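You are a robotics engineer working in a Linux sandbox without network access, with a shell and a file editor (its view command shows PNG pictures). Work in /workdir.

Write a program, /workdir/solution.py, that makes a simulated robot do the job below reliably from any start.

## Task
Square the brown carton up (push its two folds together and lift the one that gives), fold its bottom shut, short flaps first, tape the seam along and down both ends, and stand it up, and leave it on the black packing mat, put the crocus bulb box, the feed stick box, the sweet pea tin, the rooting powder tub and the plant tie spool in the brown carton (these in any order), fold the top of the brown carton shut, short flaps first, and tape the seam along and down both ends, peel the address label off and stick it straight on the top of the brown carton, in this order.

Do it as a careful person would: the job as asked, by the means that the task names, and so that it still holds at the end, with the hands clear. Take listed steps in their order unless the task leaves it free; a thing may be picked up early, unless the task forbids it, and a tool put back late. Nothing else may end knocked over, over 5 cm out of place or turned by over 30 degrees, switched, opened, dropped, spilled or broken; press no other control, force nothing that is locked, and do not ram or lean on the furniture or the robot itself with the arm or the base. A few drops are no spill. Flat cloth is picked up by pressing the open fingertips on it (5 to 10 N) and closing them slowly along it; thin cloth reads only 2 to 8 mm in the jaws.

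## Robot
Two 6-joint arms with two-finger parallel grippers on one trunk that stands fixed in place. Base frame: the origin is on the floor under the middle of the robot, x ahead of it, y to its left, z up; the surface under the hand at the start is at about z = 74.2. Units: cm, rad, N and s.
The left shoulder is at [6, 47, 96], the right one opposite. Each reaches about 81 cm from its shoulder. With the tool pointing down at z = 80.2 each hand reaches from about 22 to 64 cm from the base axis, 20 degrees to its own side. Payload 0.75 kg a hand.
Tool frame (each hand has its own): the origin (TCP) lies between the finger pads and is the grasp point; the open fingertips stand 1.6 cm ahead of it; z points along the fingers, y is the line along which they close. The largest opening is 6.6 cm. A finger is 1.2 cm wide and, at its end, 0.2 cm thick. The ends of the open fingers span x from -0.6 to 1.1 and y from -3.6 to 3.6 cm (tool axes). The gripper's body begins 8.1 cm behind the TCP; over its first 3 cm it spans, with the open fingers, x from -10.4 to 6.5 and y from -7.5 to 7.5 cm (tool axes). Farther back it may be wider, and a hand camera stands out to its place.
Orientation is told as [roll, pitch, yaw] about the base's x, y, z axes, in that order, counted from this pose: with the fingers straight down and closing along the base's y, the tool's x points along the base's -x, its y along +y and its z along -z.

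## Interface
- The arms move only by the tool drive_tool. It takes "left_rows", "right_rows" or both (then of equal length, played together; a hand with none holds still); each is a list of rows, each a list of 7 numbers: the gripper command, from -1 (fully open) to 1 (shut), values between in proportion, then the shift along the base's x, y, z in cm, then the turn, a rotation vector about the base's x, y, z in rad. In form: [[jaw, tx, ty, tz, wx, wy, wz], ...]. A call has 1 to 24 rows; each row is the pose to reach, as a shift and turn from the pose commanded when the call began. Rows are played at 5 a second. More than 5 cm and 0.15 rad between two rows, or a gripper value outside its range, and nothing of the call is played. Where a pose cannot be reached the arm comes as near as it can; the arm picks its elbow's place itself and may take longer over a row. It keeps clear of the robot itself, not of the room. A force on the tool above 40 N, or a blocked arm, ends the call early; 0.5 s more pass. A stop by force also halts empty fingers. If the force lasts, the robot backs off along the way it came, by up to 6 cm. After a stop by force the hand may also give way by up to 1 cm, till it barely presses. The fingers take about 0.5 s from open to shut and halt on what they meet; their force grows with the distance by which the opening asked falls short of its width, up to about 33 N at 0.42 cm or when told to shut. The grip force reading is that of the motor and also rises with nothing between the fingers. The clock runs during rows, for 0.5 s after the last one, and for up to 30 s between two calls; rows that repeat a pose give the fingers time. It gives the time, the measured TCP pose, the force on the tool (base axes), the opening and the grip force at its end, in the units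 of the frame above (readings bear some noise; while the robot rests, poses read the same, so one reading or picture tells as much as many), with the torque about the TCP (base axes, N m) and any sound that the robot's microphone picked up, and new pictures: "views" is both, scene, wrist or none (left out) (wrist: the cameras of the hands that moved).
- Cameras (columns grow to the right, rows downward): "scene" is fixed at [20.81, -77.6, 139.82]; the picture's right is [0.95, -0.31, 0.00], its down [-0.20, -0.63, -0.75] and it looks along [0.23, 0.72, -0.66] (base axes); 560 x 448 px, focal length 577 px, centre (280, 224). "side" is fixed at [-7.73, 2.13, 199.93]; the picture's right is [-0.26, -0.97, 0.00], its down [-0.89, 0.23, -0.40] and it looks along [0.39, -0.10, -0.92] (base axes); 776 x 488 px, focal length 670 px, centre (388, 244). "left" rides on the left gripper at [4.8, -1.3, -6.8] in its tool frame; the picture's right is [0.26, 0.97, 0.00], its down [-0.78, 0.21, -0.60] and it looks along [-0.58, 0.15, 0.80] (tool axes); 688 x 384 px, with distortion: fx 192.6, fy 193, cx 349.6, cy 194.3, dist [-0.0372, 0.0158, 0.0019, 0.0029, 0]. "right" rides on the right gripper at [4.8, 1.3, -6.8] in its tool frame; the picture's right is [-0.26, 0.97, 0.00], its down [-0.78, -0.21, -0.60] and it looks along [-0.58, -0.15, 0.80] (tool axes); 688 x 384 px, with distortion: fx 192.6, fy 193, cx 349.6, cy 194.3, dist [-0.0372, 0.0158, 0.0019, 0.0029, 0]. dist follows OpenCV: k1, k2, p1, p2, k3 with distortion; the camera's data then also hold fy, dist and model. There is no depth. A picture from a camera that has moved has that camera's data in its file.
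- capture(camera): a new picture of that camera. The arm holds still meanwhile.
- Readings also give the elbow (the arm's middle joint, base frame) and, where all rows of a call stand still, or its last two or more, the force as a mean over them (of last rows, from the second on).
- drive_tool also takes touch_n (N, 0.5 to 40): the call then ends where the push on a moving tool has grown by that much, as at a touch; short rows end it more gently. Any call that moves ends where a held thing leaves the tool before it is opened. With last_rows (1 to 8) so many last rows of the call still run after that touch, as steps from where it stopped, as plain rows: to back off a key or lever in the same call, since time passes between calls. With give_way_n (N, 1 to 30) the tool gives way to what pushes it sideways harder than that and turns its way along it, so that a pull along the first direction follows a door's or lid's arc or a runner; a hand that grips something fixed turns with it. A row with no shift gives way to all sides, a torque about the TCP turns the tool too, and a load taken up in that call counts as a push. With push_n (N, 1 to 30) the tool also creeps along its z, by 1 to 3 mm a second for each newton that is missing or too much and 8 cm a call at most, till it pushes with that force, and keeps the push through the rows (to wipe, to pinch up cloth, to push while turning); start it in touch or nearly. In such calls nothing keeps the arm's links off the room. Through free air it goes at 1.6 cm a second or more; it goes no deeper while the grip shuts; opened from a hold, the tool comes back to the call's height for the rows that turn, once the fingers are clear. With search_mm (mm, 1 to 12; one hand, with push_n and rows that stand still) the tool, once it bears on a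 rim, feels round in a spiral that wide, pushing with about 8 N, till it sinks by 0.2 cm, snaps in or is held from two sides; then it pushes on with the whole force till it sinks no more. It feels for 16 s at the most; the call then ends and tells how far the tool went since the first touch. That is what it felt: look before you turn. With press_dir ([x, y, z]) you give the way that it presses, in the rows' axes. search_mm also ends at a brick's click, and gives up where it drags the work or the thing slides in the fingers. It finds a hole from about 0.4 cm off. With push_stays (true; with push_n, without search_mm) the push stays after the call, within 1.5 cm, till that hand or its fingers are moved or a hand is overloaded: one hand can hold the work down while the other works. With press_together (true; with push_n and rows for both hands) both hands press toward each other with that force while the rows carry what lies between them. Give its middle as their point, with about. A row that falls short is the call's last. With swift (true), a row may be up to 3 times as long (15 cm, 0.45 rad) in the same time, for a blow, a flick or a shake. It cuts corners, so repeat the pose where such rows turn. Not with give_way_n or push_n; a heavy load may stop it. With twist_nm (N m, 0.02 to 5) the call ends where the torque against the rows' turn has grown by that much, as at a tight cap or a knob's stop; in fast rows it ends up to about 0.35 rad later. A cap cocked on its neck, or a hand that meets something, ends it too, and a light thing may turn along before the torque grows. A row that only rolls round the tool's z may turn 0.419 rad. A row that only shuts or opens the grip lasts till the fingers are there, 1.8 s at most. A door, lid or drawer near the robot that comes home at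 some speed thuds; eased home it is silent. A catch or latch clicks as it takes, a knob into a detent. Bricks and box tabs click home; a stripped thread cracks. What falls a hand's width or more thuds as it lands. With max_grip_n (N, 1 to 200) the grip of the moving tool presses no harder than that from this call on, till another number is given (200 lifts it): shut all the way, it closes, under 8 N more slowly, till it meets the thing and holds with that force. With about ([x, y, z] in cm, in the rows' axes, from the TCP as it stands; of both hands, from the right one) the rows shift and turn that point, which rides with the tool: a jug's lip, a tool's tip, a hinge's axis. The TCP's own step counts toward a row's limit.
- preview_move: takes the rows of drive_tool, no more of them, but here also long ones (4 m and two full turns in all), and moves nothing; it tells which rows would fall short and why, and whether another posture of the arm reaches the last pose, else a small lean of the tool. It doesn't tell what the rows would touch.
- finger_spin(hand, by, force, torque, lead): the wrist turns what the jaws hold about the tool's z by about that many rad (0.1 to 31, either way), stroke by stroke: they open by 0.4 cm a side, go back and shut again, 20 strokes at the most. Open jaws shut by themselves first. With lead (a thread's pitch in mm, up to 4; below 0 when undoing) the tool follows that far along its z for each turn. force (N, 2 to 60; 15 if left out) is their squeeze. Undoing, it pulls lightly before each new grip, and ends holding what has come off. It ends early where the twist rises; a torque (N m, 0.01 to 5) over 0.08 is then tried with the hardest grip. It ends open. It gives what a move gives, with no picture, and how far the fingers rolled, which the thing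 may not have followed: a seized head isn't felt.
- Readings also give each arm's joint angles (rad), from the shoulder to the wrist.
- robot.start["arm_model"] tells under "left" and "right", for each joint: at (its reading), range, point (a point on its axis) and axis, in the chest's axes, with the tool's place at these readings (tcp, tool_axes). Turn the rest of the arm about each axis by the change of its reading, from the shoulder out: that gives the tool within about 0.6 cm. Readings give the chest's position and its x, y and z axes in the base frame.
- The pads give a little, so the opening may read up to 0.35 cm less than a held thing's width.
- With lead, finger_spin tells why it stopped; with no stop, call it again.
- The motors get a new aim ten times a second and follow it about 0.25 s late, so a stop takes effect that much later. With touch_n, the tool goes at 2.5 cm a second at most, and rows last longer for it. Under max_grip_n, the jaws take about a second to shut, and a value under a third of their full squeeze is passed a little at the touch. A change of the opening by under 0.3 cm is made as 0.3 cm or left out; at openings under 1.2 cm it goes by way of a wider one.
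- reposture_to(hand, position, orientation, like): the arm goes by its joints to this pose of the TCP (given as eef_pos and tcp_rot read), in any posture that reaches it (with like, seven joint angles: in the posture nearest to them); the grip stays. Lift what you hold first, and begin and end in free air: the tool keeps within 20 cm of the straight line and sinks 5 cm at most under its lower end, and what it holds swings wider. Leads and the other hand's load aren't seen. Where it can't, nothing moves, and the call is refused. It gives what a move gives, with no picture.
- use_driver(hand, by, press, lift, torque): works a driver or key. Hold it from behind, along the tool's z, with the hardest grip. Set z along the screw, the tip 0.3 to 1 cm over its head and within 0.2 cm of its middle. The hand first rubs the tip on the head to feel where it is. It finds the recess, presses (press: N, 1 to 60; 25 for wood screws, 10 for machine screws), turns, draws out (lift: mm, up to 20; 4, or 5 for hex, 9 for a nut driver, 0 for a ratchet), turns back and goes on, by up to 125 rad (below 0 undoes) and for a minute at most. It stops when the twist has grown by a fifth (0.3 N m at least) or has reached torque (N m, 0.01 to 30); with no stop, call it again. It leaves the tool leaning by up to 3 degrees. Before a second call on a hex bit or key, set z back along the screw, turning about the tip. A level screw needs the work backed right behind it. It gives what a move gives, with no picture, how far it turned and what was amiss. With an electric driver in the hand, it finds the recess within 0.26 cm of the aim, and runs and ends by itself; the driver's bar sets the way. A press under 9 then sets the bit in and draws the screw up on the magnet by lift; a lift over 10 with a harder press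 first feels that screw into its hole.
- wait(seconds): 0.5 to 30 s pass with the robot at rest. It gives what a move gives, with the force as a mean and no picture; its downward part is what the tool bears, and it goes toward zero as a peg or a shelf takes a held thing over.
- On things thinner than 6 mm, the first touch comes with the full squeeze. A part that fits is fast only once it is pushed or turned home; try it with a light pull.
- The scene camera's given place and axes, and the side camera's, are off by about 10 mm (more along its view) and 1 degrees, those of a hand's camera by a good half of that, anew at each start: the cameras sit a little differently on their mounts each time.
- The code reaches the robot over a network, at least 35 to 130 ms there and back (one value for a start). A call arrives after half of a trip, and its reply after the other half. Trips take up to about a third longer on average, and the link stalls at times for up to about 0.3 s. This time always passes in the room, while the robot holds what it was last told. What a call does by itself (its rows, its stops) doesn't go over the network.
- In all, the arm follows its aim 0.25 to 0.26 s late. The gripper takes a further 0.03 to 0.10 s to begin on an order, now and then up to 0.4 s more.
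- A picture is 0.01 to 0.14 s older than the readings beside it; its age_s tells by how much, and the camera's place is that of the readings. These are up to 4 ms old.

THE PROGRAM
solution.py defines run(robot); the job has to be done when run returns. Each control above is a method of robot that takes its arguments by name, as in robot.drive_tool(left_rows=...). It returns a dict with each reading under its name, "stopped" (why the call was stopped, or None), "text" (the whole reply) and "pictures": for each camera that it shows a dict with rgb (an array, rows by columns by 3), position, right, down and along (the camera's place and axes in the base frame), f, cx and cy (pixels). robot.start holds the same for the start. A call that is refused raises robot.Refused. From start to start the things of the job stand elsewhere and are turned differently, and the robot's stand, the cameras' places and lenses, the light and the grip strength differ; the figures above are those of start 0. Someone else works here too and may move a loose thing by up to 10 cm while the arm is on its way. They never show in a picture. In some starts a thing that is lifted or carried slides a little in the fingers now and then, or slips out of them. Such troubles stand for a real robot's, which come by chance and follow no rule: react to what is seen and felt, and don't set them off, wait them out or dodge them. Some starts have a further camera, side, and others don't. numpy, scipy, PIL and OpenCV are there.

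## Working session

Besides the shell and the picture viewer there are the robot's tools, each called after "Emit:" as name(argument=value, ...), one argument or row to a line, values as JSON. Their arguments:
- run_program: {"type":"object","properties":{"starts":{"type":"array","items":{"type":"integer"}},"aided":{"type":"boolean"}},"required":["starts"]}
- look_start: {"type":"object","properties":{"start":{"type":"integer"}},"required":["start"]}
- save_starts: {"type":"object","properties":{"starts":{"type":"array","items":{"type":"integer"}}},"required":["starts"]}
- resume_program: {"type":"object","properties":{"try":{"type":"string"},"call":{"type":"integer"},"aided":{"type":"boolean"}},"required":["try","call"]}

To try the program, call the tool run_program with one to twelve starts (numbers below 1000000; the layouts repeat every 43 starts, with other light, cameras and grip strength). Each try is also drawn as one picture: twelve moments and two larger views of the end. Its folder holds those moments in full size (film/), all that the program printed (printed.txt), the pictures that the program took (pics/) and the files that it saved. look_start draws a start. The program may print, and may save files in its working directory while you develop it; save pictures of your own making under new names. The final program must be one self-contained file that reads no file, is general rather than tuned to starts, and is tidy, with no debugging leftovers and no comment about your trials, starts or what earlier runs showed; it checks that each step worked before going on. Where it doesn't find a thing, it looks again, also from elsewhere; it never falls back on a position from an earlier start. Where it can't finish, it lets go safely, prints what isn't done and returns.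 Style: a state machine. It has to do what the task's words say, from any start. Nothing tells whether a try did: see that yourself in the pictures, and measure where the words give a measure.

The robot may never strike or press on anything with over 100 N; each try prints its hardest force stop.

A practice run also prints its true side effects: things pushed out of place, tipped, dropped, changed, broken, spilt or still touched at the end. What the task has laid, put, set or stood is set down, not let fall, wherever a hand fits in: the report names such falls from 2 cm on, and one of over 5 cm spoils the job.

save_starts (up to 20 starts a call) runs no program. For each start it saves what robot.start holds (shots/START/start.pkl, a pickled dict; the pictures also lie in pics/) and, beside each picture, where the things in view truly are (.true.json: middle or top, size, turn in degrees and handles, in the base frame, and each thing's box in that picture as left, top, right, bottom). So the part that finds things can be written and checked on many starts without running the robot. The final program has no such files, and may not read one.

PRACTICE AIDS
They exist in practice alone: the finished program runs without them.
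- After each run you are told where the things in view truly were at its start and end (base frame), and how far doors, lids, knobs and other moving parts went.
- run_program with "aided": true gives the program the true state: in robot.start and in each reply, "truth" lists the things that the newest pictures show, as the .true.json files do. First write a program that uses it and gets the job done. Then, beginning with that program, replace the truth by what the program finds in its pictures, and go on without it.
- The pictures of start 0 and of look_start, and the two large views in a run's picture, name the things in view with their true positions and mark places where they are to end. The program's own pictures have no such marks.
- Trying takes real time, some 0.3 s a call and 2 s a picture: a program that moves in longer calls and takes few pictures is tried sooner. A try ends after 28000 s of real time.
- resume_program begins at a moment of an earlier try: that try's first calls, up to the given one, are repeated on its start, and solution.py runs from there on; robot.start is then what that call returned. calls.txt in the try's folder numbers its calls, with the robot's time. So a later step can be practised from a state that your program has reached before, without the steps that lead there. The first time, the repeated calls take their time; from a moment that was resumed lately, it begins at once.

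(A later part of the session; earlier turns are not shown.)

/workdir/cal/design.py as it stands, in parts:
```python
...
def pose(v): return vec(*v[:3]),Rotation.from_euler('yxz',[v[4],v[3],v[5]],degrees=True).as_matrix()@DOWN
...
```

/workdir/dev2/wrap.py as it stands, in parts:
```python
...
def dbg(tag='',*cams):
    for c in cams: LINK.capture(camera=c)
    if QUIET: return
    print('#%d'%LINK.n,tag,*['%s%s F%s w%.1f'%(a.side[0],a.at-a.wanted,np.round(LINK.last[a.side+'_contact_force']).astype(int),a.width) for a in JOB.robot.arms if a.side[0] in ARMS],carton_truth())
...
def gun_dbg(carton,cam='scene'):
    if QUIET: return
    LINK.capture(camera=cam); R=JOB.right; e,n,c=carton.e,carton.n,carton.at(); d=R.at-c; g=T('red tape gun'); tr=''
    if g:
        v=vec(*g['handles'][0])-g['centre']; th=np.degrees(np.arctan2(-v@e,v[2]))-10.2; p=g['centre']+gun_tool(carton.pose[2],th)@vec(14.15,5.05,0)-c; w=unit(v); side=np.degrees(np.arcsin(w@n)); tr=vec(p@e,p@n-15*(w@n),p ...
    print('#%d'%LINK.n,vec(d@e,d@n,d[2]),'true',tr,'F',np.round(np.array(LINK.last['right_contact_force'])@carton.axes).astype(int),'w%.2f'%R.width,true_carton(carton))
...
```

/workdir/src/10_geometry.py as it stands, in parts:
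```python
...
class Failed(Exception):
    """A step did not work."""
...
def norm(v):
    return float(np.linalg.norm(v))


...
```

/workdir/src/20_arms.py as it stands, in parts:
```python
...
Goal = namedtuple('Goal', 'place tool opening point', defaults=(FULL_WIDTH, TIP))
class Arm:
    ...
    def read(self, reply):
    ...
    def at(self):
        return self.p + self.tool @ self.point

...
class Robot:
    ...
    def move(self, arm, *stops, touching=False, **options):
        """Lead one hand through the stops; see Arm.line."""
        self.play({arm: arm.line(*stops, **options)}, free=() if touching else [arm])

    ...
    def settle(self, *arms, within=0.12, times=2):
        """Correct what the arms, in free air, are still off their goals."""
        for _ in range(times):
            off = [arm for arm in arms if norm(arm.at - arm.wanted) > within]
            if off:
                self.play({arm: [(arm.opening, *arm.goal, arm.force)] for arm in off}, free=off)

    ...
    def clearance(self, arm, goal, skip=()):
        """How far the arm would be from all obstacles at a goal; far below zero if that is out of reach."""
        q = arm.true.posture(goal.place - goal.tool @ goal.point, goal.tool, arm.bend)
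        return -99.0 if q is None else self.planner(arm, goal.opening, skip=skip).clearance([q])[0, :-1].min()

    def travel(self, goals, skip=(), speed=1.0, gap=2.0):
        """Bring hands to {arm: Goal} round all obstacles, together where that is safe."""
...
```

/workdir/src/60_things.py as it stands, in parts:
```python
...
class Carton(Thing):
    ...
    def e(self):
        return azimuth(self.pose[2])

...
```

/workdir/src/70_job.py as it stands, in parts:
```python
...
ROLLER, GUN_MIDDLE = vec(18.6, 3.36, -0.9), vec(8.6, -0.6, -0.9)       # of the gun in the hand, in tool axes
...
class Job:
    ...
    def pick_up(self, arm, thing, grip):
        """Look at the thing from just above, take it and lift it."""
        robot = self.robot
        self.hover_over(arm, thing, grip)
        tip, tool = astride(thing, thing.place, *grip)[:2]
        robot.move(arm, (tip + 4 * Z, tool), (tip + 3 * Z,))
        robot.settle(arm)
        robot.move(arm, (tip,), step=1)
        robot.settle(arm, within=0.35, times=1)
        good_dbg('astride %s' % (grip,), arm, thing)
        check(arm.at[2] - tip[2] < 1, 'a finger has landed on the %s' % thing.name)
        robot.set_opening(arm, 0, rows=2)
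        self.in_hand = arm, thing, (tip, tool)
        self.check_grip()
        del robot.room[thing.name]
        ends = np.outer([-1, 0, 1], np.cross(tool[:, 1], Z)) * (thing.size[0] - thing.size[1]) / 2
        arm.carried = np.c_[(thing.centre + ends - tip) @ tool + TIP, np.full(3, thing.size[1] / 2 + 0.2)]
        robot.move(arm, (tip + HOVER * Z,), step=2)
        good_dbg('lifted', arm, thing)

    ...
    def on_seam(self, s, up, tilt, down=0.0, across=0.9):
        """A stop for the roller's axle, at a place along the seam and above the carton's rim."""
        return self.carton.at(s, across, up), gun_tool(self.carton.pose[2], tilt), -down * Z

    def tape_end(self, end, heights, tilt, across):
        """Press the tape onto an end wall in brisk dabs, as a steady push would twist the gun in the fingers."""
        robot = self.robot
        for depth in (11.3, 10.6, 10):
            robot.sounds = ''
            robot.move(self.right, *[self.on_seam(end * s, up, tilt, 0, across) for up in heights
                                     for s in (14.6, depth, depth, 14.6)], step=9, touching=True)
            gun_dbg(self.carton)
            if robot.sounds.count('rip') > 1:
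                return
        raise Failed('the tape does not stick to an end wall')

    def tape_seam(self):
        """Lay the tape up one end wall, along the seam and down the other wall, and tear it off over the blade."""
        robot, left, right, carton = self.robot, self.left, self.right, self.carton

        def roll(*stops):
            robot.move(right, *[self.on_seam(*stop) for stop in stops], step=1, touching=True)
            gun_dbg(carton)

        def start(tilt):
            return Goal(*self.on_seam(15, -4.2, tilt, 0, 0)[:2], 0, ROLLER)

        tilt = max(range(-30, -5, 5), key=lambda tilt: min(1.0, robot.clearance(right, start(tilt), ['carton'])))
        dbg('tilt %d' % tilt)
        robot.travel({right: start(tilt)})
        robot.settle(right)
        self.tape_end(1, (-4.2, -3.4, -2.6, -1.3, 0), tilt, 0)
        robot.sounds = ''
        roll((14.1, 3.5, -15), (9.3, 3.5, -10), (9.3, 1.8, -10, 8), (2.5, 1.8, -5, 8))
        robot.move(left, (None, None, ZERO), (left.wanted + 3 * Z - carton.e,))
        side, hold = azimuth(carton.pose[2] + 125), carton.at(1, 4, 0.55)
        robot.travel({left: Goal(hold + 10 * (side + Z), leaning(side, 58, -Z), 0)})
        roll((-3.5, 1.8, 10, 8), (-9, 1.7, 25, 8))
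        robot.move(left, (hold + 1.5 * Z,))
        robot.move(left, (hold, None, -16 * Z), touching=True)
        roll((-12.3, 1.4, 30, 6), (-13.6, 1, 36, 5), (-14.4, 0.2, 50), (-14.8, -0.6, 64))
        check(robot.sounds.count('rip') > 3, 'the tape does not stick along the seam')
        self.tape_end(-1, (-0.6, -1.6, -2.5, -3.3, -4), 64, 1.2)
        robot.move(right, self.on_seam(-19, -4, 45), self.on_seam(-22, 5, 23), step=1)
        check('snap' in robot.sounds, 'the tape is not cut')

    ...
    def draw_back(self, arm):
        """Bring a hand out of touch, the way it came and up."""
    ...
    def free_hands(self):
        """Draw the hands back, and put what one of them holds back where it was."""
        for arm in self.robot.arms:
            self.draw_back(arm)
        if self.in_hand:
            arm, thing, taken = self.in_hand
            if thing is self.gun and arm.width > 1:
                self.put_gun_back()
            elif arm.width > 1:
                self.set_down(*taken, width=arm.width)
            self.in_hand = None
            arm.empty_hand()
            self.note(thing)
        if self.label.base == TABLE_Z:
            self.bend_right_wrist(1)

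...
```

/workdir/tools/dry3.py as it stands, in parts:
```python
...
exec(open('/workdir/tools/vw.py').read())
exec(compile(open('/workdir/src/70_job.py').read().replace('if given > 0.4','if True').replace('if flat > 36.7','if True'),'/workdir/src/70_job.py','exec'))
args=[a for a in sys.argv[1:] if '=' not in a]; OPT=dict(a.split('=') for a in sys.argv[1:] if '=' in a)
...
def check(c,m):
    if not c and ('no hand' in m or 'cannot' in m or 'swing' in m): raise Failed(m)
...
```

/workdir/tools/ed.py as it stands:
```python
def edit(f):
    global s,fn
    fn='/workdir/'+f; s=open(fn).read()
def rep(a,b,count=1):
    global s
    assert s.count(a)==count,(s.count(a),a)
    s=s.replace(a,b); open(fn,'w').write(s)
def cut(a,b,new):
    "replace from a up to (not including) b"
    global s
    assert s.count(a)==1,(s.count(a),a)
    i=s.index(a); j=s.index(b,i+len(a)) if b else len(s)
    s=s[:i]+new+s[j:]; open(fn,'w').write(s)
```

Emit:
resume_program(
  try="107_start81",
  call=167,
  aided=true,
)

```text
start 81: the program ran to its end; ended at 389 s after 40 calls; force stops 0; side effects: none; picture: runs/132_start81/film.png
truly, at the start (base frame, cm): brown carton middle [38.5, 0.5, 74.4], turned -90.0 degrees; black packing mat top [38.5, -7.0, 74.2], turned 90.0 degrees; crocus bulb box middle [42.2, 19.1, 76.1], turned 167.0 degrees; brown carton inside top [34.0, 0.5, 82.0], turned -90.0 degrees; feed stick box middle [40.1, 32.0, 75.2], turned 94.0 degrees; sweet pea tin middle [56.8, 1.0, 75.2], turned -118.0 degrees; rooting powder tub middle [51.4, 30.5, 76.0], turned -148.0 degrees; plant tie spool middle [54.8, 9.7, 76.2], turned -179.0 degrees; address label middle [61.5, -17.0, 81.5], turned -90.0 degrees; hanging planter middle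 [57.0, 41.0, 121.1], turned 90.0 degrees; brown carton back bottom flap middle [29.6, -14.5, 75.3], turned to 0.0 degrees (shut 90.0, open 0.0); brown carton back wall middle [38.5, -14.5, 75.3], turned to 178.0 degrees (shut 90.0, open 0.0); brown carton left wall middle [38.5, 4.0, 75.0], turned to 2.0 degrees (shut 90.0, open 0.0); brown carton left top flap middle [47.0, 4.0, 75.0], turned to 0.0 degrees (shut 90.0, open 0.0); brown carton front bottom flap middle [29.6, 0.5, 74.4], turned to 0.0 degrees (shut 90.0, open 0.0); brown carton left bottom flap middle [30.0, 4.0, 75.0], turned to 0.0 degrees (shut 90.0, open 0.0)
truly, at the end (base frame, cm): brown carton middle [41.8, -8.2, 86.8], turned 141.0 degrees; crocus bulb box middle [42.3, 19.3, 76.1], turned 166.0 degrees; brown carton inside top [37.0, -14.2, 91.3], turned 141.0 degrees; feed stick box middle [40.1, 32.0, 75.2], turned 94.0 degrees; sweet pea tin middle [29.6, 27.4, 75.1], turned -39.0 degrees; rooting powder tub middle [51.4, 30.5, 76.0], turned -148.0 degrees; plant tie spool middle [54.8, 9.7, 76.2], turned -179.0 degrees; address label middle [61.5, -17.0, 81.5], turned -90.0 degrees; brown carton left wall middle [46.0, -21.4, 86.8], turned to 92.4 degrees (shut 90.0, open 0.0); brown carton left bottom flap middle [42.9, -19.1, 91.4], turned to 91.5 degrees (shut 90.0, open 0.0); brown carton right wall middle [28.5, -7.4, 86.8], turned to 92.4 degrees (shut 90.0, open 0.0); brown carton right bottom flap middle [31.6, -9.7, 91.4], turned to 92.4 degrees (shut 90.0, open 0.0); red tape gun middle [43.6, -36.2, 76.9], turned 5.0 degrees; brown carton left top flap middle [46.0, -21.4, 78.4], turned to 0.0 degrees (shut 90.0, open 0.0); brown carton back bottom flap middle [35.1, -17.6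, 91.9], turned to 90.1 degrees (shut 90.0, open 0.0); brown carton right top flap middle [28.5, -7.4, 78.4], turned to -0.0 degrees (shut 90.0, open 0.0)
truly, parts that move: brown carton back bottom flap turns from 90 (shut) to 0 (open) degrees: 0 at the start, 0 to 90.4 on the way, 90.1 at the end; brown carton back wall turns from 90 (shut) to 0 (open) degrees: 178 at the start, 87.6 to 178 on the way, 87.6 at the end; brown carton left wall turns from 90 (shut) to 0 (open) degrees: 2 at the start, 2 to 92.4 on the way, 92.4 at the end; brown carton left top flap turns from 90 (shut) to 0 (open) degrees: 0 at the start, 0 to 0 on the way, 0 at the end; brown carton front bottom flap turns from 90 (shut) to 0 (open) degrees: 0 at the start, 0 to 90.4 on the way, 90.4 at the end; brown carton left bottom flap turns from 90 (shut) to 0 (open) degrees: 0 at the start, 0 to 91.8 on the way, 91.5 at the end; brown carton right bottom flap turns from 90 (shut) to 0 (open) degrees: 92.5 at the start, 92.4 to 92.5 on the way, 92.4 at the end; brown carton right wall turns from 90 (shut) to 0 (open) degrees: 92.4 at the start, 92.4 to 92.4 on the way, 92.4 at the end
09:53:44 end #207 t389 real 58
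```

```bash
cd /workdir && cat runs/132*/log.txt
```

```text
== #167 t292 r0 x_tape
#167 tilt -30 r[-0.3 -0.1 -0.6] F[  0   1 -10] w2.1 _[41.2 -7.8 86.8] y139 t90 bbf90 bw87 fbf89 lbf91 rbf92 rtf0 rw92
  #171 heard rrip
#172 [14.9 -0.1  0.1] true [ 14.8   0.4  -1.  -28.3  -4.3 131.   95. ] F [-5 -6 -4] w2.08 carton off [-1.1 -0.6  2.3]
  #173 heard rrip
  #174 heard rip
#175 [2.8 0.8 1.9] true [  2.4  -0.3   1.4  -5.5   0.7 148.   89. ] F [3 4 6] w2.11 carton off [-1.1 -0.6  2.3]
  #178 heard rrrip
#179 [-9.   0.9  1.8] true [ -8.7  -0.2   1.5  25.4   1.6 -48.   86. ] F [ 4 -4  3] w2.08 carton off [-1.1 -0.6  2.3]
  #182 heard rip
#183 [-14.9   0.8  -0.9] true [-14.6  -0.1  -0.8  63.9   1.3 -45.   84. ] F [ 6 -5 -1] w2.05 carton off [-1.1 -0.6  2.3]
  #184 heard rip
#185 [-15.    0.9  -4.1] true [-16.3  -1.2  -6.2  56.1   4.6 -48.   87. ] F [ 5 -5 -2] w2.24 carton off [-0.6 -0.6  2.3]
  #186 heard rip
#187 [-15.    0.9  -4. ] true [-16.7  -2.3  -6.5  54.8   7.5 -52.   87. ] F [ 5 -5 -2] w2.29 carton off [ 0.1 -0.5  3.3]
  #188 heard rrip
#190 [-14.9   1.1  -4. ] true [-17.2  -3.1  -6.9  53.3  10.1 -54.   88. ] F [ 5 -4 -2] w2.34 carton off [ 0.1 -0.5  3.3]
  #191 heard snap
== #202 t376 r52 x_look
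end #207 t389 real 58
```

View /workdir/runs/132_start81/ends.png

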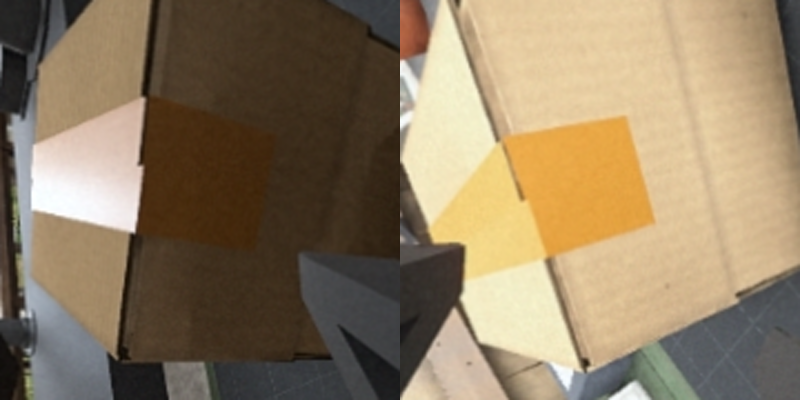

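```bash
cd /workdir && cat > tmp/e.py <<'EOF'
exec(open('tools/ed.py').read())
edit('src/70_job.py')
cut("        robot = self.robot\n        for depth in (11.3","        raise Failed('the tape does not stick to an end",'''        robot, depth = self.robot, 12 - 0.3 * end
        for enough in (3, 2, 2):
            robot.sounds = ''
            for up in heights:
                robot.move(self.right, *[self.on_seam(end * s, up, tilt, 0, across) for s in (14.6, depth, depth, 14.6)],
                           step=9, touching=True)
                depth = max(9.8, depth - (0.12 if 'rip' in robot.sounds else 0.35))
                gun_dbg(self.carton)
            if robot.sounds.count('rip') >= enough:
                return
''')
rep("(-4.2, -3.4, -2.6, -1.3, 0)","(-4.2, -3.6, -3, -2.3, -1.2, 0)")
rep("(-0.6, -1.6, -2.5, -3.3, -4)","(0, -0.7, -1.4, -2, -2.6, -3.2, -3.9)")
rep("(-14.8, -0.6, 64)","(-14.8, 0, 64)")
EOF
python3 tmp/e.py && ./mk -r 107_start81 x_tape ARMS=r tmp/x1.py
```

```text
107_start81 167; 
```

Emit:
resume_program(
  try="107_start81",
  call=167,
  aided=true,
)

```text
start 81: the program ran to its end; ended at 341 s after 38 calls; force stops 0; side effects: sw gun is still touched; picture: runs/133_start81/film.png
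truly, at the start (base frame, cm): brown carton middle [38.5, 0.5, 74.4], turned -90.0 degrees; black packing mat top [38.5, -7.0, 74.2], turned 90.0 degrees; crocus bulb box middle [42.2, 19.1, 76.1], turned 167.0 degrees; brown carton inside top [34.0, 0.5, 82.0], turned -90.0 degrees; feed stick box middle [40.1, 32.0, 75.2], turned 94.0 degrees; sweet pea tin middle [56.8, 1.0, 75.2], turned -118.0 degrees; rooting powder tub middle [51.4, 30.5, 76.0], turned -148.0 degrees; plant tie spool middle [54.8, 9.7, 76.2], turned -179.0 degrees; address label middle [61.5, -17.0, 81.5], turned -90.0 degrees; hanging planter middle [57.0, 41.0, 121.1], turned 90.0 degrees; brown carton back bottom flap middle [29.6, -14.5, 75.3], turned to 0.0 degrees (shut 90.0, open 0.0); brown carton back wall middle [38.5, -14.5, 75.3], turned to 178.0 degrees (shut 90.0, open 0.0); brown carton left wall middle [38.5, 4.0, 75.0], turned to 2.0 degrees (shut 90.0, open 0.0); brown carton left top flap middle [47.0, 4.0, 75.0], turned to 0.0 degrees (shut 90.0, open 0.0); brown carton front bottom flap middle [29.6, 0.5, 74.4], turned to 0.0 degrees (shut 90.0, open 0.0); brown carton left bottom flap middle [30.0, 4.0, 75.0], turned to 0.0 degrees (shut 90.0, open 0.0)
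truly, at the end (base frame, cm): brown carton middle [30.7, 16.7, 86.6], turned -178.0 degrees; crocus bulb box middle [42.5, 19.6, 76.0], turned 166.0 degrees; brown carton inside top [31.0, 9.1, 91.2], turned -178.0 degrees; feed stick box middle [40.1, 32.0, 75.2], turned 94.0 degrees; sweet pea tin middle [29.6, 27.4, 75.1], turned -39.0 degrees; rooting powder tub middle [51.4, 30.5, 76.0], turned -148.0 degrees; plant tie spool middle [54.8, 9.7, 76.2], turned -179.0 degrees; address label middle [61.5, -17.0, 81.5], turned -90.0 degrees; red tape gun middle [20.5, 2.8, 101.7], turned -33.0 degrees; brown carton right bottom flap middle [23.3, 8.8, 91.3], turned to 91.8 degrees (shut 90.0, open 0.0); brown carton back wall middle [30.6, 1.4, 86.8], turned to 92.3 degrees (shut 90.0, open 0.0); brown carton right wall middle [19.5, 8.7, 86.7], turned to 87.7 degrees (shut 90.0, open 0.0); brown carton back bottom flap middle [30.5, 4.5, 94.2], turned to 52.8 degrees (shut 90.0, open 0.0); brown carton back top flap middle [30.6, 1.3, 78.0], turned to 0.7 degrees (shut 90.0, open 0.0); brown carton front bottom flap middle [30.8, 14.1, 94.4], turned to 46.9 degrees (shut 90.0, open 0.0); brown carton left wall middle [41.9, 9.4, 86.7], turned to 87.7 degrees (shut 90.0, open 0.0)
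truly, parts that move: brown carton back bottom flap turns from 90 (shut) to 0 (open) degrees: 0 at the start, 0 to 90.4 on the way, 52.8 at the end; brown carton back wall turns from 90 (shut) to 0 (open) degrees: 178 at the start, 87.6 to 178 on the way, 92.3 at the end; brown carton left wall turns from 90 (shut) to 0 (open) degrees: 2 at the start, 2 to 89.6 on the way, 87.7 at the end; brown carton left top flap turns from 90 (shut) to 0 (open) degrees: 0 at the start, 0 to 0 on the way, 0 at the end; brown carton front bottom flap turns from 90 (shut) to 0 (open) degrees: 0 at the start, 0 to 89.5 on the way, 46.9 at the end; brown carton left bottom flap turns from 90 (shut) to 0 (open) degrees: 0 at the start, 0 to 91.8 on the way, 91.1 at the end; brown carton right bottom flap turns from 90 (shut) to 0 (open) degrees: 92.5 at the start, 91.8 to 92.5 on the way, 91.8 at the end; brown carton right wall turns from 90 (shut) to 0 (open) degrees: 92.4 at the start, 87.7 to 92.4 on the way, 87.7 at the end
09:55:45 Traceback Failed the tape does not stick along the seam [('x_tape', 2036), ('tape_seam', 1898), ('check', 31)]
 end #205 t341 real 36
```

```bash
cd /workdir && cut -c1-130 runs/133*/log.txt
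```

```text
== #167 t292 r0 x_tape
#167 tilt -30 r[-0.3 -0.1 -0.6] F[  0   1 -10] w2.1 _[41.2 -7.8 86.8] y139 t90 bbf90 bw87 fbf89 lbf91 rbf92 rtf0 rw92
#172 [14.7 -0.2 -3.9] true [ 14.6  -0.3  -4.7 -28.8  -2.1 136.   94. ] F [-6 -6 -3] w2.05 carton off [-0.9 -0.6  1.3]
#174 [14.9 -0.  -3.5] true [ 14.9  -0.2  -4.4 -28.   -2.1 134.   94. ] F [-5 -5 -2] w2.08 carton off [-1.1 -0.6  1.3]
  #175 heard rip
#176 [14.9 -0.2 -2.9] true [ 14.9  -0.1  -4.1 -27.8  -2.9 133.   95. ] F [-5 -5 -3] w2.08 carton off [-1.1 -0.6  2.3]
#178 [14.8 -0.2 -2.4] true [ 14.8   0.5  -3.6 -27.7  -4.6 131.   95. ] F [-5 -4 -3] w2.08 carton off [-1.3 -0.7  1.3]
  #179 heard rip
#180 [14.9 -0.1 -1.1] true [ 14.9   0.6  -2.3 -27.9  -4.7 130.   96. ] F [-5 -4 -3] w2.08 carton off [-1.4 -0.7  1.3]
#182 [14.9 -0.2 -0. ] true [ 14.9   0.5  -1.2 -27.9  -4.7 129.   96. ] F [-5 -5 -3] w2.05 carton off [-1.4 -0.7  1.3]
  #183 heard snap
#184 [14.7 -0.3 -4.1] true [ 14.7   0.8  -5.5 -27.8  -5.5 129.   96. ] F [-7 -4 -2] w2.08 carton off [-1.5 -0.8  1.3]
#186 [14.9 -0.3 -3.6] true [ 14.9   0.6  -5.  -27.4  -5.1 129.   96. ] F [-5 -5 -3] w2.08 carton off [-1.6 -0.8  1.3]
#188 [14.8 -0.2 -2.9] true [ 14.7   0.9  -4.4 -27.8  -5.5 128.   97. ] F [-5 -4 -3] w2.05 carton off [-1.8 -0.9  1.3]
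  #189 heard rip
#190 [14.8 -0.2 -2.3] true [ 14.8   1.   -3.7 -27.4  -5.9 127.   97. ] F [-6 -5 -3] w2.05 carton off [-1.9 -0.9  1.3]
  #191 heard rip
#192 [15.  -0.3 -1.2] true [ 14.9   0.8  -2.7 -27.8  -5.5 127.   97. ] F [-6 -5 -3] w2.05 carton off [-2.  -0.8  1.3]
#194 [14.8 -0.2  0.1] true [ 14.7   1.1  -1.5 -27.8  -6.4 126.   97. ] F [-5 -4 -3] w2.05 carton off [-2.  -0.8  1.3]
#197 [ 5.  -0.2 -0.5] true [ 10.6   1.6  -2.4  14.8  -4.8 -23.   94. ] F [ 9  7 -6] w2.57 carton off [-2.1 -0.9  1.3]
  #200 heard snap
#201 [-7.8  0.5  0.5] true [ -6.2   9.9  -1.   29.4 -27.3   6.  114. ] F [ 6 -5 -4] w2.08 carton off [-21.2  10.1  48.3]
#205 [-14.7   0.9   0.1] true [-13.    2.9  -0.9  63.9  -7.6 -33.   99. ] F [ 7 -6  0] w1.95 carton off [-20.   12.6  44.3]
Traceback Failed the tape does not stick along the seam [('x_tape', 2036), ('tape_seam', 1898), ('check', 31)]
end #205 t341 real 36
```

View /workdir/runs/133_start81/ends.png

```text
The path /workdir/runs/133_start81/ends.png does not exist. Please provide a valid path.
```

```bash
cd /workdir && cat > tmp/e.py <<'EOF'
exec(open('tools/ed.py').read())
edit('src/70_job.py')
cut("        robot, depth = self.robot, 12 - 0.3 * end","    def tape_seam(self):",'''        robot, carton, depth = self.robot, self.carton, 11.7 if end > 0 else 12
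        for enough in (3, 2, 2):
            robot.sounds = ''
            for up in heights:
                robot.move(self.right, *[self.on_seam(end * s, up, tilt, 0, across) for s in (14.6, 14.6, depth)],
                           step=9, touching=True)
                depth = max(9.8, depth - (0.1 if 'rip' in robot.sounds else 0.35))
                gun_dbg(carton)
            if robot.sounds.count('rip') >= enough:
                carton.pose[:2] += carton.e[:2] * ((self.right.at - carton.at(12.5 * end)) @ carton.e)
                return
        raise Failed('the tape does not stick to an end wall')

''')
rep("-2.3, -1.2, 0), tilt","-2.3, -1, 0.5), tilt")
rep("roll((14.1, 3.5, -15), (9.3, 3.5, -10), (9.3, 1.8, -10, 8), (2.5, 1.8, -5, 8))","""roll((14.1, 0.8, tilt), (14.1, 3.5, -15), (9.5, 3.5, -10), (9.4, 1.8, -10, 8), (3, 1.8, -5, 8))
        check(norm(right.at - right.wanted) < 1.5, 'the roller does not get round the corner')""")
EOF
python3 tmp/e.py && ./mk -r 107_start81 x_tape ARMS=r tmp/x1.py
```

```text
107_start81 167; 
```

Emit:
resume_program(
  try="107_start81",
  call=167,
  aided=true,
)

```text
start 81: the program ran to its end; ended at 361 s after 68 calls; force stops 0; side effects: sw carton front bottom is still touched; sw gun is still touched; picture: runs/134_start81/film.png
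truly, at the start (base frame, cm): brown carton middle [38.5, 0.5, 74.4], turned -90.0 degrees; black packing mat top [38.5, -7.0, 74.2], turned 90.0 degrees; crocus bulb box middle [42.2, 19.1, 76.1], turned 167.0 degrees; brown carton inside top [34.0, 0.5, 82.0], turned -90.0 degrees; feed stick box middle [40.1, 32.0, 75.2], turned 94.0 degrees; sweet pea tin middle [56.8, 1.0, 75.2], turned -118.0 degrees; rooting powder tub middle [51.4, 30.5, 76.0], turned -148.0 degrees; plant tie spool middle [54.8, 9.7, 76.2], turned -179.0 degrees; address label middle [61.5, -17.0, 81.5], turned -90.0 degrees; hanging planter middle [57.0, 41.0, 121.1], turned 90.0 degrees; brown carton back bottom flap middle [29.6, -14.5, 75.3], turned to 0.0 degrees (shut 90.0, open 0.0); brown carton back wall middle [38.5, -14.5, 75.3], turned to 178.0 degrees (shut 90.0, open 0.0); brown carton left wall middle [38.5, 4.0, 75.0], turned to 2.0 degrees (shut 90.0, open 0.0); brown carton left top flap middle [47.0, 4.0, 75.0], turned to 0.0 degrees (shut 90.0, open 0.0); brown carton front bottom flap middle [29.6, 0.5, 74.4], turned to 0.0 degrees (shut 90.0, open 0.0); brown carton left bottom flap middle [30.0, 4.0, 75.0], turned to 0.0 degrees (shut 90.0, open 0.0)
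truly, at the end (base frame, cm): brown carton middle [41.5, -8.0, 86.8], turned 141.0 degrees; crocus bulb box middle [42.3, 19.3, 76.1], turned 166.0 degrees; brown carton inside top [36.7, -13.9, 91.3], turned 141.0 degrees; feed stick box middle [40.1, 32.0, 75.2], turned 94.0 degrees; sweet pea tin middle [29.6, 27.4, 75.1], turned -39.0 degrees; rooting powder tub middle [51.4, 30.5, 76.0], turned -148.0 degrees; plant tie spool middle [54.8, 9.7, 76.2], turned -179.0 degrees; address label middle [61.5, -17.0, 81.5], turned -90.0 degrees; brown carton front bottom flap middle [39.1, -10.9, 91.9], turned to 90.4 degrees (shut 90.0, open 0.0); red tape gun middle [21.0, 0.8, 97.2], turned -55.0 degrees; brown carton right bottom flap middle [31.3, -9.4, 91.4], turned to 92.4 degrees (shut 90.0, open 0.0); brown carton back bottom flap middle [34.7, -17.3, 91.9], turned to 90.0 degrees (shut 90.0, open 0.0); brown carton left bottom flap middle [42.5, -18.9, 91.4], turned to 91.5 degrees (shut 90.0, open 0.0); brown carton right wall middle [28.2, -7.1, 86.8], turned to 92.4 degrees (shut 90.0, open 0.0); brown carton back wall middle [32.3, -20.3, 86.8], turned to 87.6 degrees (shut 90.0, open 0.0); brown carton left wall middle [45.6, -21.2, 86.8], turned to 92.4 degrees (shut 90.0, open 0.0)
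truly, parts that move: brown carton back bottom flap turns from 90 (shut) to 0 (open) degrees: 0 at the start, 0 to 90.4 on the way, 90 at the end; brown carton back wall turns from 90 (shut) to 0 (open) degrees: 178 at the start, 87.6 to 178 on the way, 87.6 at the end; brown carton left wall turns from 90 (shut) to 0 (open) degrees: 2 at the start, 2 to 92.4 on the way, 92.4 at the end; brown carton left top flap turns from 90 (shut) to 0 (open) degrees: 0 at the start, 0 to 0 on the way, 0 at the end; brown carton front bottom flap turns from 90 (shut) to 0 (open) degrees: 0 at the start, 0 to 90.4 on the way, 90.4 at the end; brown carton left bottom flap turns from 90 (shut) to 0 (open) degrees: 0 at the start, 0 to 91.8 on the way, 91.5 at the end; brown carton right bottom flap turns from 90 (shut) to 0 (open) degrees: 92.5 at the start, 92.4 to 92.5 on the way, 92.4 at the end; brown carton right wall turns from 90 (shut) to 0 (open) degrees: 92.4 at the start, 92.4 to 92.4 on the way, 92.4 at the end
09:57:20 Traceback Failed the tape does not stick to an end wall [('x_tape', 2038), ('tape_seam', 1901), ('tape_end', 1872)]
 end #235 t361 real 51
```

```bash
cd /workdir && cut -c1-130 runs/134*/log.txt
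```

```text
== #167 t292 r0 x_tape
#167 tilt -30 r[-0.3 -0.1 -0.6] F[  0   1 -10] w2.1 _[41.2 -7.8 86.8] y139 t90 bbf90 bw87 fbf89 lbf91 rbf92 rtf0 rw92
#172 [12.2 -0.1 -4.6] true [ 12.2  -0.1  -5.5 -28.   -2.1 136.   94. ] F [ 7  4 -8] w2.08 carton off [-0.9 -0.6  1.3]
#174 [11.8 -0.1 -4.1] true [ 11.9   0.   -5.2 -27.4  -2.5 135.   94. ] F [ 8  5 -7] w2.08 carton off [-1.1 -0.6  1.3]
  #175 heard rip
#176 [11.4 -0.2 -3.5] true [ 11.6   0.1  -4.6 -26.9  -2.9 134.   94. ] F [ 9  5 -7] w2.08 carton off [-1.2 -0.6  2.3]
#178 [11.3 -0.2 -2.9] true [ 11.5   0.1  -4.1 -26.9  -2.9 133.   95. ] F [ 7  6 -7] w2.08 carton off [-1.4 -0.7  1.3]
  #179 heard rip
#180 [11.1 -0.1 -1.5] true [ 11.4   0.4  -2.8 -27.1  -3.8 132.   95. ] F [ 9  5 -7] w2.08 carton off [-1.5 -0.7  1.3]
  #181 heard rip
#182 [11.  -0.1 -0.2] true [ 11.4   0.5  -1.7 -26.1  -3.7 132.   95. ] F [ 8  6 -7] w2.11 carton off [-1.5 -0.7  1.3]
  #183 heard rip
  #184 heard rip
#185 [3.4 0.8 1.9] true [  2.7  -0.    1.3  -5.9   0.2 147.   89. ] F [4 4 6] w2.11 carton off [-0.1 -0.7  1.3]
  #188 heard rrrip
#189 [-9.   1.   1.8] true [ -8.5  -0.3   1.5  25.7   2.  -48.   86. ] F [ 5 -3  4] w2.08 carton off [-0.1 -0.7  1.3]
  #192 heard rip
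#193 [-14.9   0.7  -0.1] true [-14.6  -0.2  -0.1  64.    1.7 -45.   85. ] F [ 6 -4 -4] w2.05 carton off [-0.1 -0.7  1.3]
#195 [-12.4   1.1  -0.9] true [-12.4  -0.1  -1.3  62.6   1.7 -45.   85. ] F [-9  6 -9] w2.11 carton off [-0.1 -0.7  1.3]
#197 [-12.    1.   -1.6] true [-12.2  -0.   -2.5  60.9   1.7 -45.   85. ] F [-9  5 -8] w2.08 carton off [ 0.1 -0.7  2.3]
  #198 heard rip
#199 [-11.7   1.   -2.2] true [-12.1  -0.5  -3.3  60.2   3.  -46.   85. ] F [-8  5 -9] w2.11 carton off [ 0.2 -0.7  2.3]
  #200 heard rip
#201 [-11.4   1.1  -2.7] true [-11.9  -0.4  -3.9  60.2   3.  -47.   86. ] F [-8  5 -8] w2.13 carton off [ 0.3 -0.6  2.3]
#203 [-11.1   1.1  -3.4] true [-11.8  -0.7  -4.8  59.    3.8 -47.   86. ] F [-7  5 -7] w2.13 carton off [ 0.4 -0.6  2.3]
#205 [-10.9   1.1  -4. ] true [-11.6  -0.8  -5.4  59.4   4.2 -48.   86. ] F [-7  6 -8] w2.13 carton off [ 0.6 -0.6  2.3]
#207 [-10.7   1.2  -4.8] true [-11.6  -0.8  -6.3  58.7   4.7 -48.   86. ] F [-6  6 -7] w2.16 carton off [ 0.7 -0.6  2.3]
#209 [-10.7   1.1  -0.8] true [-11.5  -0.9  -2.2  58.8   5.1 -49.   86. ] F [-7  6 -8] w2.16 carton off [ 0.7 -0.6  2.3]
#211 [-10.6   1.1  -1.5] true [-11.6  -1.   -3.1  58.7   4.7 -49.   86. ] F [-8  6 -7] w2.16 carton off [ 0.7 -0.6  2.3]
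#213 [-10.5   1.1  -2.2] true [-11.4  -1.2  -3.8  58.3   5.  -49.   86. ] F [-8  6 -7] w2.16 carton off [ 0.8 -0.6  2.3]
#215 [-10.2   1.1  -2.9] true [-11.3  -1.7  -4.5  58.1   6.3 -50.   87. ] F [-9  5 -9] w2.18 carton off [ 1.1 -0.6  3.3]
#217 [-10.    0.9  -3.4] true [-11.3  -1.8  -5.2  57.4   6.8 -51.   87. ] F [-8  6 -9] w2.18 carton off [ 1.1 -0.6  3.3]
#219 [-10.    1.1  -3.9] true [-11.2  -2.1  -5.7  57.9   7.6 -51.   87. ] F [-8  6 -8] w2.21 carton off [ 1.2 -0.6  3.3]
#221 [-9.8  1.1 -4.8] true [-11.1  -2.5  -6.5  57.7   9.  -52.   87. ] F [-7  5 -9] w2.21 carton off [ 1.2 -0.6  3.3]
  #222 heard rip
#223 [-9.8  1.  -0.8] true [-11.1  -2.6  -2.7  57.3   9.3 -53.   87. ] F [-7  6 -8] w2.21 carton off [ 1.2 -0.6  3.3]
#225 [-9.8  1.1 -1.3] true [-11.   -2.9  -3.1  57.9  10.2 -54.   88. ] F [-7  5 -7] w2.21 carton off [ 1.2 -0.6  3.3]
#227 [-9.7  1.2 -2.2] true [-11.2  -2.8  -4.1  57.1  10.6 -54.   87. ] F [-8  6 -8] w2.21 carton off [ 1.2 -0.6  3.3]
#229 [-9.7  1.1 -2.9] true [-11.2  -3.   -4.8  57.1  10.6 -54.   87. ] F [-7  6 -8] w2.21 carton off [ 1.2 -0.6  3.3]
#231 [-9.7  1.1 -3.3] true [-11.   -2.9  -5.2  57.9  10.2 -54.   88. ] F [-7  6 -8] w2.21 carton off [ 1.2 -0.6  3.3]
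#233 [-9.7  1.1 -3.9] true [-11.2  -3.   -5.9  57.1  10.6 -54.   88. ] F [-7  6 -9] w2.21 carton off [ 1.2 -0.6  3.3]
#235 [-9.7  1.1 -4.5] true [-11.   -3.1  -6.4  57.9  11.  -55.   88. ] F [-6  5 -9] w2.21 carton off [ 1.2 -0.6  3.3]
Traceback Failed the tape does not stick to an end wall [('x_tape', 2038), ('tape_seam', 1901), ('tape_end', 1872)]
end #235 t361 real 51
```

View /workdir/runs/134_start81/ends.png

```text
The path /workdir/runs/134_start81/ends.png does not exist. Please provide a valid path.
```

```bash
cd /workdir && python3 tools/pic.py 134 81 any 28 -6.5 89 8 300 4 195 197 199 201 205 207 221 235
```

```text
[195, 197, 199, 201, 205, 207, 221, 235]
```

View /workdir/tmp/a.png

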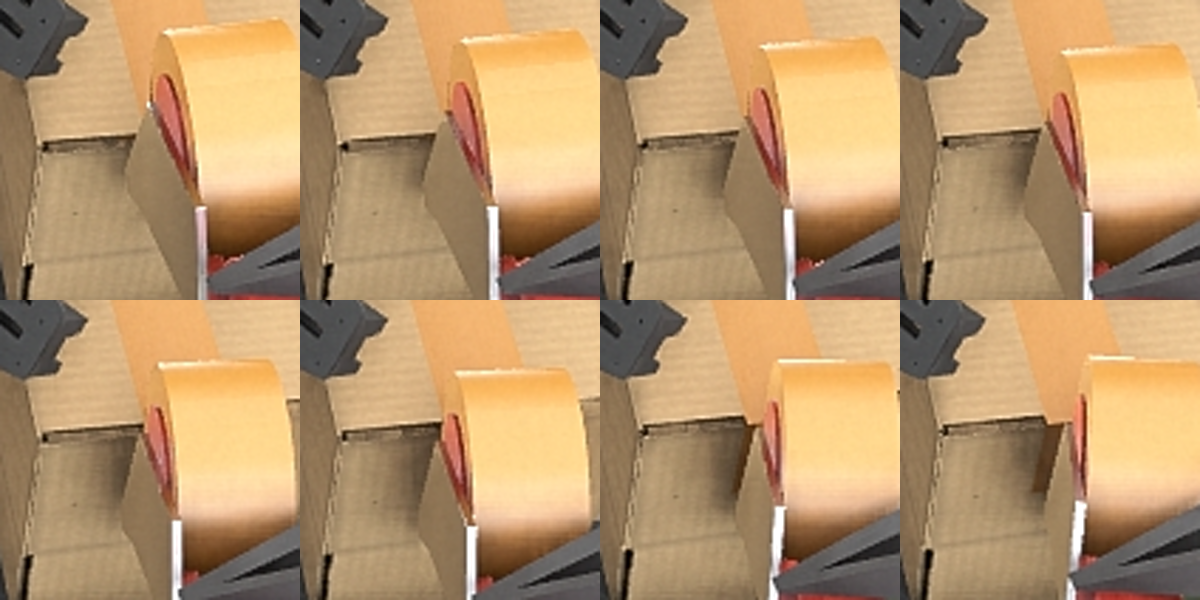

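```bash
cd /workdir && cat > tmp/e.py <<'EOF'
exec(open('tools/ed.py').read())
edit('src/70_job.py')
cut("    def tape_end(self","    def tape_seam(self):",'''    def tape_end(self, end, heights, tilt):
        """Dab the tape onto an end wall till it is heard to come off the roll; a steady push twists the gun in the fingers."""
        robot, carton, depth, rips = self.robot, self.carton, 11.5, 0
        for enough in (2, 2, 1):
            for up in heights:
                robot.sounds, across = '', (0.45 if end > 0 else 1.2) - 0.45 * end * (11.5 - depth) - 0.3 * end
                robot.move(self.right, *[self.on_seam(end * s, up, tilt, 0, across) for s in (14.6, 14.6, depth)],
                           step=9, touching=True)
                rips += 'rip' in robot.sounds
                depth = max(9.3, depth - (0.17 if rips else 0.33))
                gun_dbg(carton)
            if rips >= enough:
                carton.pose[:2] += carton.e[:2] * ((self.right.at - carton.at(12.5 * end)) @ carton.e)
                return
        raise Failed('the tape does not stick to an end wall')

''')
cut("        def start(tilt):","        robot.sounds = ''\n        roll(",'''        def steepest(s, tilts):
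            return max(tilts, key=lambda tilt: min(1.0, robot.clearance(right, Goal(*self.on_seam(s, -4.2, tilt)[:2], 0, ROLLER), ['carton'])))

        first, last = steepest(15, range(-30, -5, 5)), steepest(-15, range(70, 57, -3))
        dbg('tilt %d %d' % (first, last))
        robot.travel({right: Goal(*self.on_seam(15, -4, first)[:2], 0, ROLLER)})
        robot.settle(right)
        self.tape_end(1, (-4, -3.4, -2.8, -2, -0.8, 0.6), first)
''')
rep("(14.1, 0.8, tilt)","(14.1, 0.8, first)")
rep("(-14.8, 0, 64)","(-14.8, -0.5, last)")
rep("self.tape_end(-1, (0, -0.7, -1.4, -2, -2.6, -3.2, -3.9), 64, 1.2)","self.tape_end(-1, (-0.6, -1.3, -2, -2.7, -3.5), last)")
rep("robot.sounds, across = '', (0.45 if end > 0 else 1.2) - 0.45 * end * (11.5 - depth) - 0.3 * end","robot.sounds, across = '', 0.7 - end * (0.5 + 0.5 * (11.5 - depth))")
rep("""        for arm in self.robot.arms:
            self.draw_back(arm)""","""        for arm in self.right, self.left:
            self.draw_back(arm)""")
EOF
python3 tmp/e.py && ./mk -r 107_start81 x_tape ARMS=r tmp/x1.py
```

```text
107_start81 167; 
```

Emit:
resume_program(
  try="107_start81",
  call=167,
  aided=true,
)

```text
start 81: the program ran to its end; ended at 384 s after 53 calls; force stops 0; side effects: none; picture: runs/135_start81/film.png
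truly, at the start (base frame, cm): brown carton middle [38.5, 0.5, 74.4], turned -90.0 degrees; black packing mat top [38.5, -7.0, 74.2], turned 90.0 degrees; crocus bulb box middle [42.2, 19.1, 76.1], turned 167.0 degrees; brown carton inside top [34.0, 0.5, 82.0], turned -90.0 degrees; feed stick box middle [40.1, 32.0, 75.2], turned 94.0 degrees; sweet pea tin middle [56.8, 1.0, 75.2], turned -118.0 degrees; rooting powder tub middle [51.4, 30.5, 76.0], turned -148.0 degrees; plant tie spool middle [54.8, 9.7, 76.2], turned -179.0 degrees; address label middle [61.5, -17.0, 81.5], turned -90.0 degrees; hanging planter middle [57.0, 41.0, 121.1], turned 90.0 degrees; brown carton back bottom flap middle [29.6, -14.5, 75.3], turned to 0.0 degrees (shut 90.0, open 0.0); brown carton back wall middle [38.5, -14.5, 75.3], turned to 178.0 degrees (shut 90.0, open 0.0); brown carton left wall middle [38.5, 4.0, 75.0], turned to 2.0 degrees (shut 90.0, open 0.0); brown carton left top flap middle [47.0, 4.0, 75.0], turned to 0.0 degrees (shut 90.0, open 0.0); brown carton front bottom flap middle [29.6, 0.5, 74.4], turned to 0.0 degrees (shut 90.0, open 0.0); brown carton left bottom flap middle [30.0, 4.0, 75.0], turned to 0.0 degrees (shut 90.0, open 0.0)
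truly, at the end (base frame, cm): brown carton middle [41.3, -7.9, 86.8], turned 140.0 degrees; crocus bulb box middle [42.3, 19.3, 76.1], turned 166.0 degrees; brown carton inside top [36.4, -13.8, 91.3], turned 140.0 degrees; feed stick box middle [40.1, 32.0, 75.2], turned 94.0 degrees; sweet pea tin middle [29.6, 27.4, 75.1], turned -39.0 degrees; rooting powder tub middle [51.4, 30.5, 76.0], turned -148.0 degrees; plant tie spool middle [54.8, 9.7, 76.2], turned -179.0 degrees; address label middle [61.5, -17.0, 81.5], turned -90.0 degrees; brown carton right wall middle [28.1, -6.9, 86.8], turned to 92.4 degrees (shut 90.0, open 0.0); brown carton left wall middle [45.3, -21.2, 86.8], turned to 92.4 degrees (shut 90.0, open 0.0); brown carton right bottom flap middle [31.1, -9.2, 91.4], turned to 92.4 degrees (shut 90.0, open 0.0); brown carton left bottom flap middle [42.2, -18.9, 91.4], turned to 91.6 degrees (shut 90.0, open 0.0); red tape gun middle [43.4, -36.2, 76.9], turned 4.0 degrees; brown carton right top flap middle [28.1, -6.9, 78.4], turned to -0.0 degrees (shut 90.0, open 0.0); brown carton left top flap middle [45.3, -21.2, 78.4], turned to 0.0 degrees (shut 90.0, open 0.0); brown carton front bottom flap middle [38.9, -10.9, 91.9], turned to 90.4 degrees (shut 90.0, open 0.0)
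truly, parts that move: brown carton back bottom flap turns from 90 (shut) to 0 (open) degrees: 0 at the start, 0 to 90.4 on the way, 90.1 at the end; brown carton back wall turns from 90 (shut) to 0 (open) degrees: 178 at the start, 87.6 to 178 on the way, 87.6 at the end; brown carton left wall turns from 90 (shut) to 0 (open) degrees: 2 at the start, 2 to 92.4 on the way, 92.4 at the end; brown carton left top flap turns from 90 (shut) to 0 (open) degrees: 0 at the start, 0 to 0 on the way, 0 at the end; brown carton front bottom flap turns from 90 (shut) to 0 (open) degrees: 0 at the start, 0 to 90.4 on the way, 90.4 at the end; brown carton left bottom flap turns from 90 (shut) to 0 (open) degrees: 0 at the start, 0 to 91.8 on the way, 91.6 at the end; brown carton right bottom flap turns from 90 (shut) to 0 (open) degrees: 92.5 at the start, 92.4 to 92.5 on the way, 92.4 at the end; brown carton right wall turns from 90 (shut) to 0 (open) degrees: 92.4 at the start, 92.4 to 92.4 on the way, 92.4 at the end
09:59:41 end #220 t384 real 58
```

```bash
cd /workdir && cut -c1-130 runs/135*/log.txt
```

```text
== #167 t292 r0 x_tape
#167 tilt -30 70 r[-0.3 -0.1 -0.6] F[  0   1 -10] w2.1 _[41.2 -7.8 86.8] y139 t90 bbf90 bw87 fbf89 lbf91 rbf92 rtf0 rw92
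#172 [12.   0.1 -4.2] true [ 11.8   0.1  -5.1 -28.4  -2.6 135.   94. ] F [ 7  4 -9] w2.08 carton off [-1.1 -0.6  1.3]
  #173 heard rip
#174 [11.7  0.  -3.6] true [ 11.9   0.2  -4.8 -26.9  -2.9 134.   94. ] F [ 8  6 -8] w2.08 carton off [-1.  -0.6  2.3]
#176 [11.5 -0.2 -3.2] true [ 11.8   0.1  -4.4 -26.5  -3.3 133.   94. ] F [ 8  6 -7] w2.08 carton off [-1.2 -0.6  1.3]
  #177 heard rip
#178 [11.3 -0.2 -2.4] true [ 11.6   0.2  -3.7 -26.9  -3.8 132.   95. ] F [ 8  5 -7] w2.08 carton off [-1.3 -0.6  1.3]
  #179 heard rip
#180 [11.2 -0.5 -1.3] true [ 11.6   0.2  -2.9 -25.7  -4.1 131.   95. ] F [ 8  5 -6] w2.11 carton off [-1.4 -0.7  1.3]
  #181 heard rip
#182 [11.3 -0.5  0. ] true [ 11.7   0.2  -1.5 -26.   -4.6 130.   95. ] F [ 9  6 -6] w2.08 carton off [-1.4 -0.7  1.3]
  #183 heard rip
  #184 heard rip
#185 [3.4 0.8 1.9] true [  2.5  -0.2   1.4  -6.4   0.6 146.   89. ] F [3 4 6] w2.11 carton off [-0.2 -0.8  1.3]
  #188 heard rrrip
#189 [-9.1  0.9  1.7] true [ -8.2  -0.7   1.5  26.7   2.9 -51.   85. ] F [ 4 -4  4] w2.08 carton off [-0.2 -0.7  1.3]
  #192 heard rip
#193 [-14.8   0.8  -0.7] true [-14.4  -0.5  -0.7  70.1   2.7 -46.   84. ] F [ 6 -4 -3] w2.05 carton off [-0.2 -0.7  1.3]
  #194 heard rip
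#195 [-12.2   1.1  -1.4] true [-12.4  -0.7  -2.2  67.6   3.1 -46.   85. ] F [-10   6  -9] w2.05 carton off [-0.1 -0.7  1.3]
  #196 heard rip
#197 [-11.7   1.1  -2.1] true [-12.1  -1.8  -3.1  67.    6.5 -49.   86. ] F [-8  5 -9] w2.08 carton off [ 0.2 -0.7  2.3]
  #198 heard rip
#199 [-11.3   1.3  -2.6] true [-11.8  -2.4  -3.7  66.9   9.  -52.   87. ] F [-7  5 -8] w2.11 carton off [ 0.3 -0.7  2.3]
#201 [-10.9   1.3  -3.3] true [-11.7  -3.1  -4.6  66.1  11.6 -55.   88. ] F [-8  5 -8] w2.13 carton off [ 0.4 -0.6  2.3]
#203 [-10.6   1.4  -4.3] true [-11.5  -3.3  -5.8  65.5  12.4 -56.   88. ] F [-7  5 -8] w2.16 carton off [ 0.6 -0.6  2.3]
  #204 heard snap
== #215 t371 r52 x_look
end #220 t384 real 58
```

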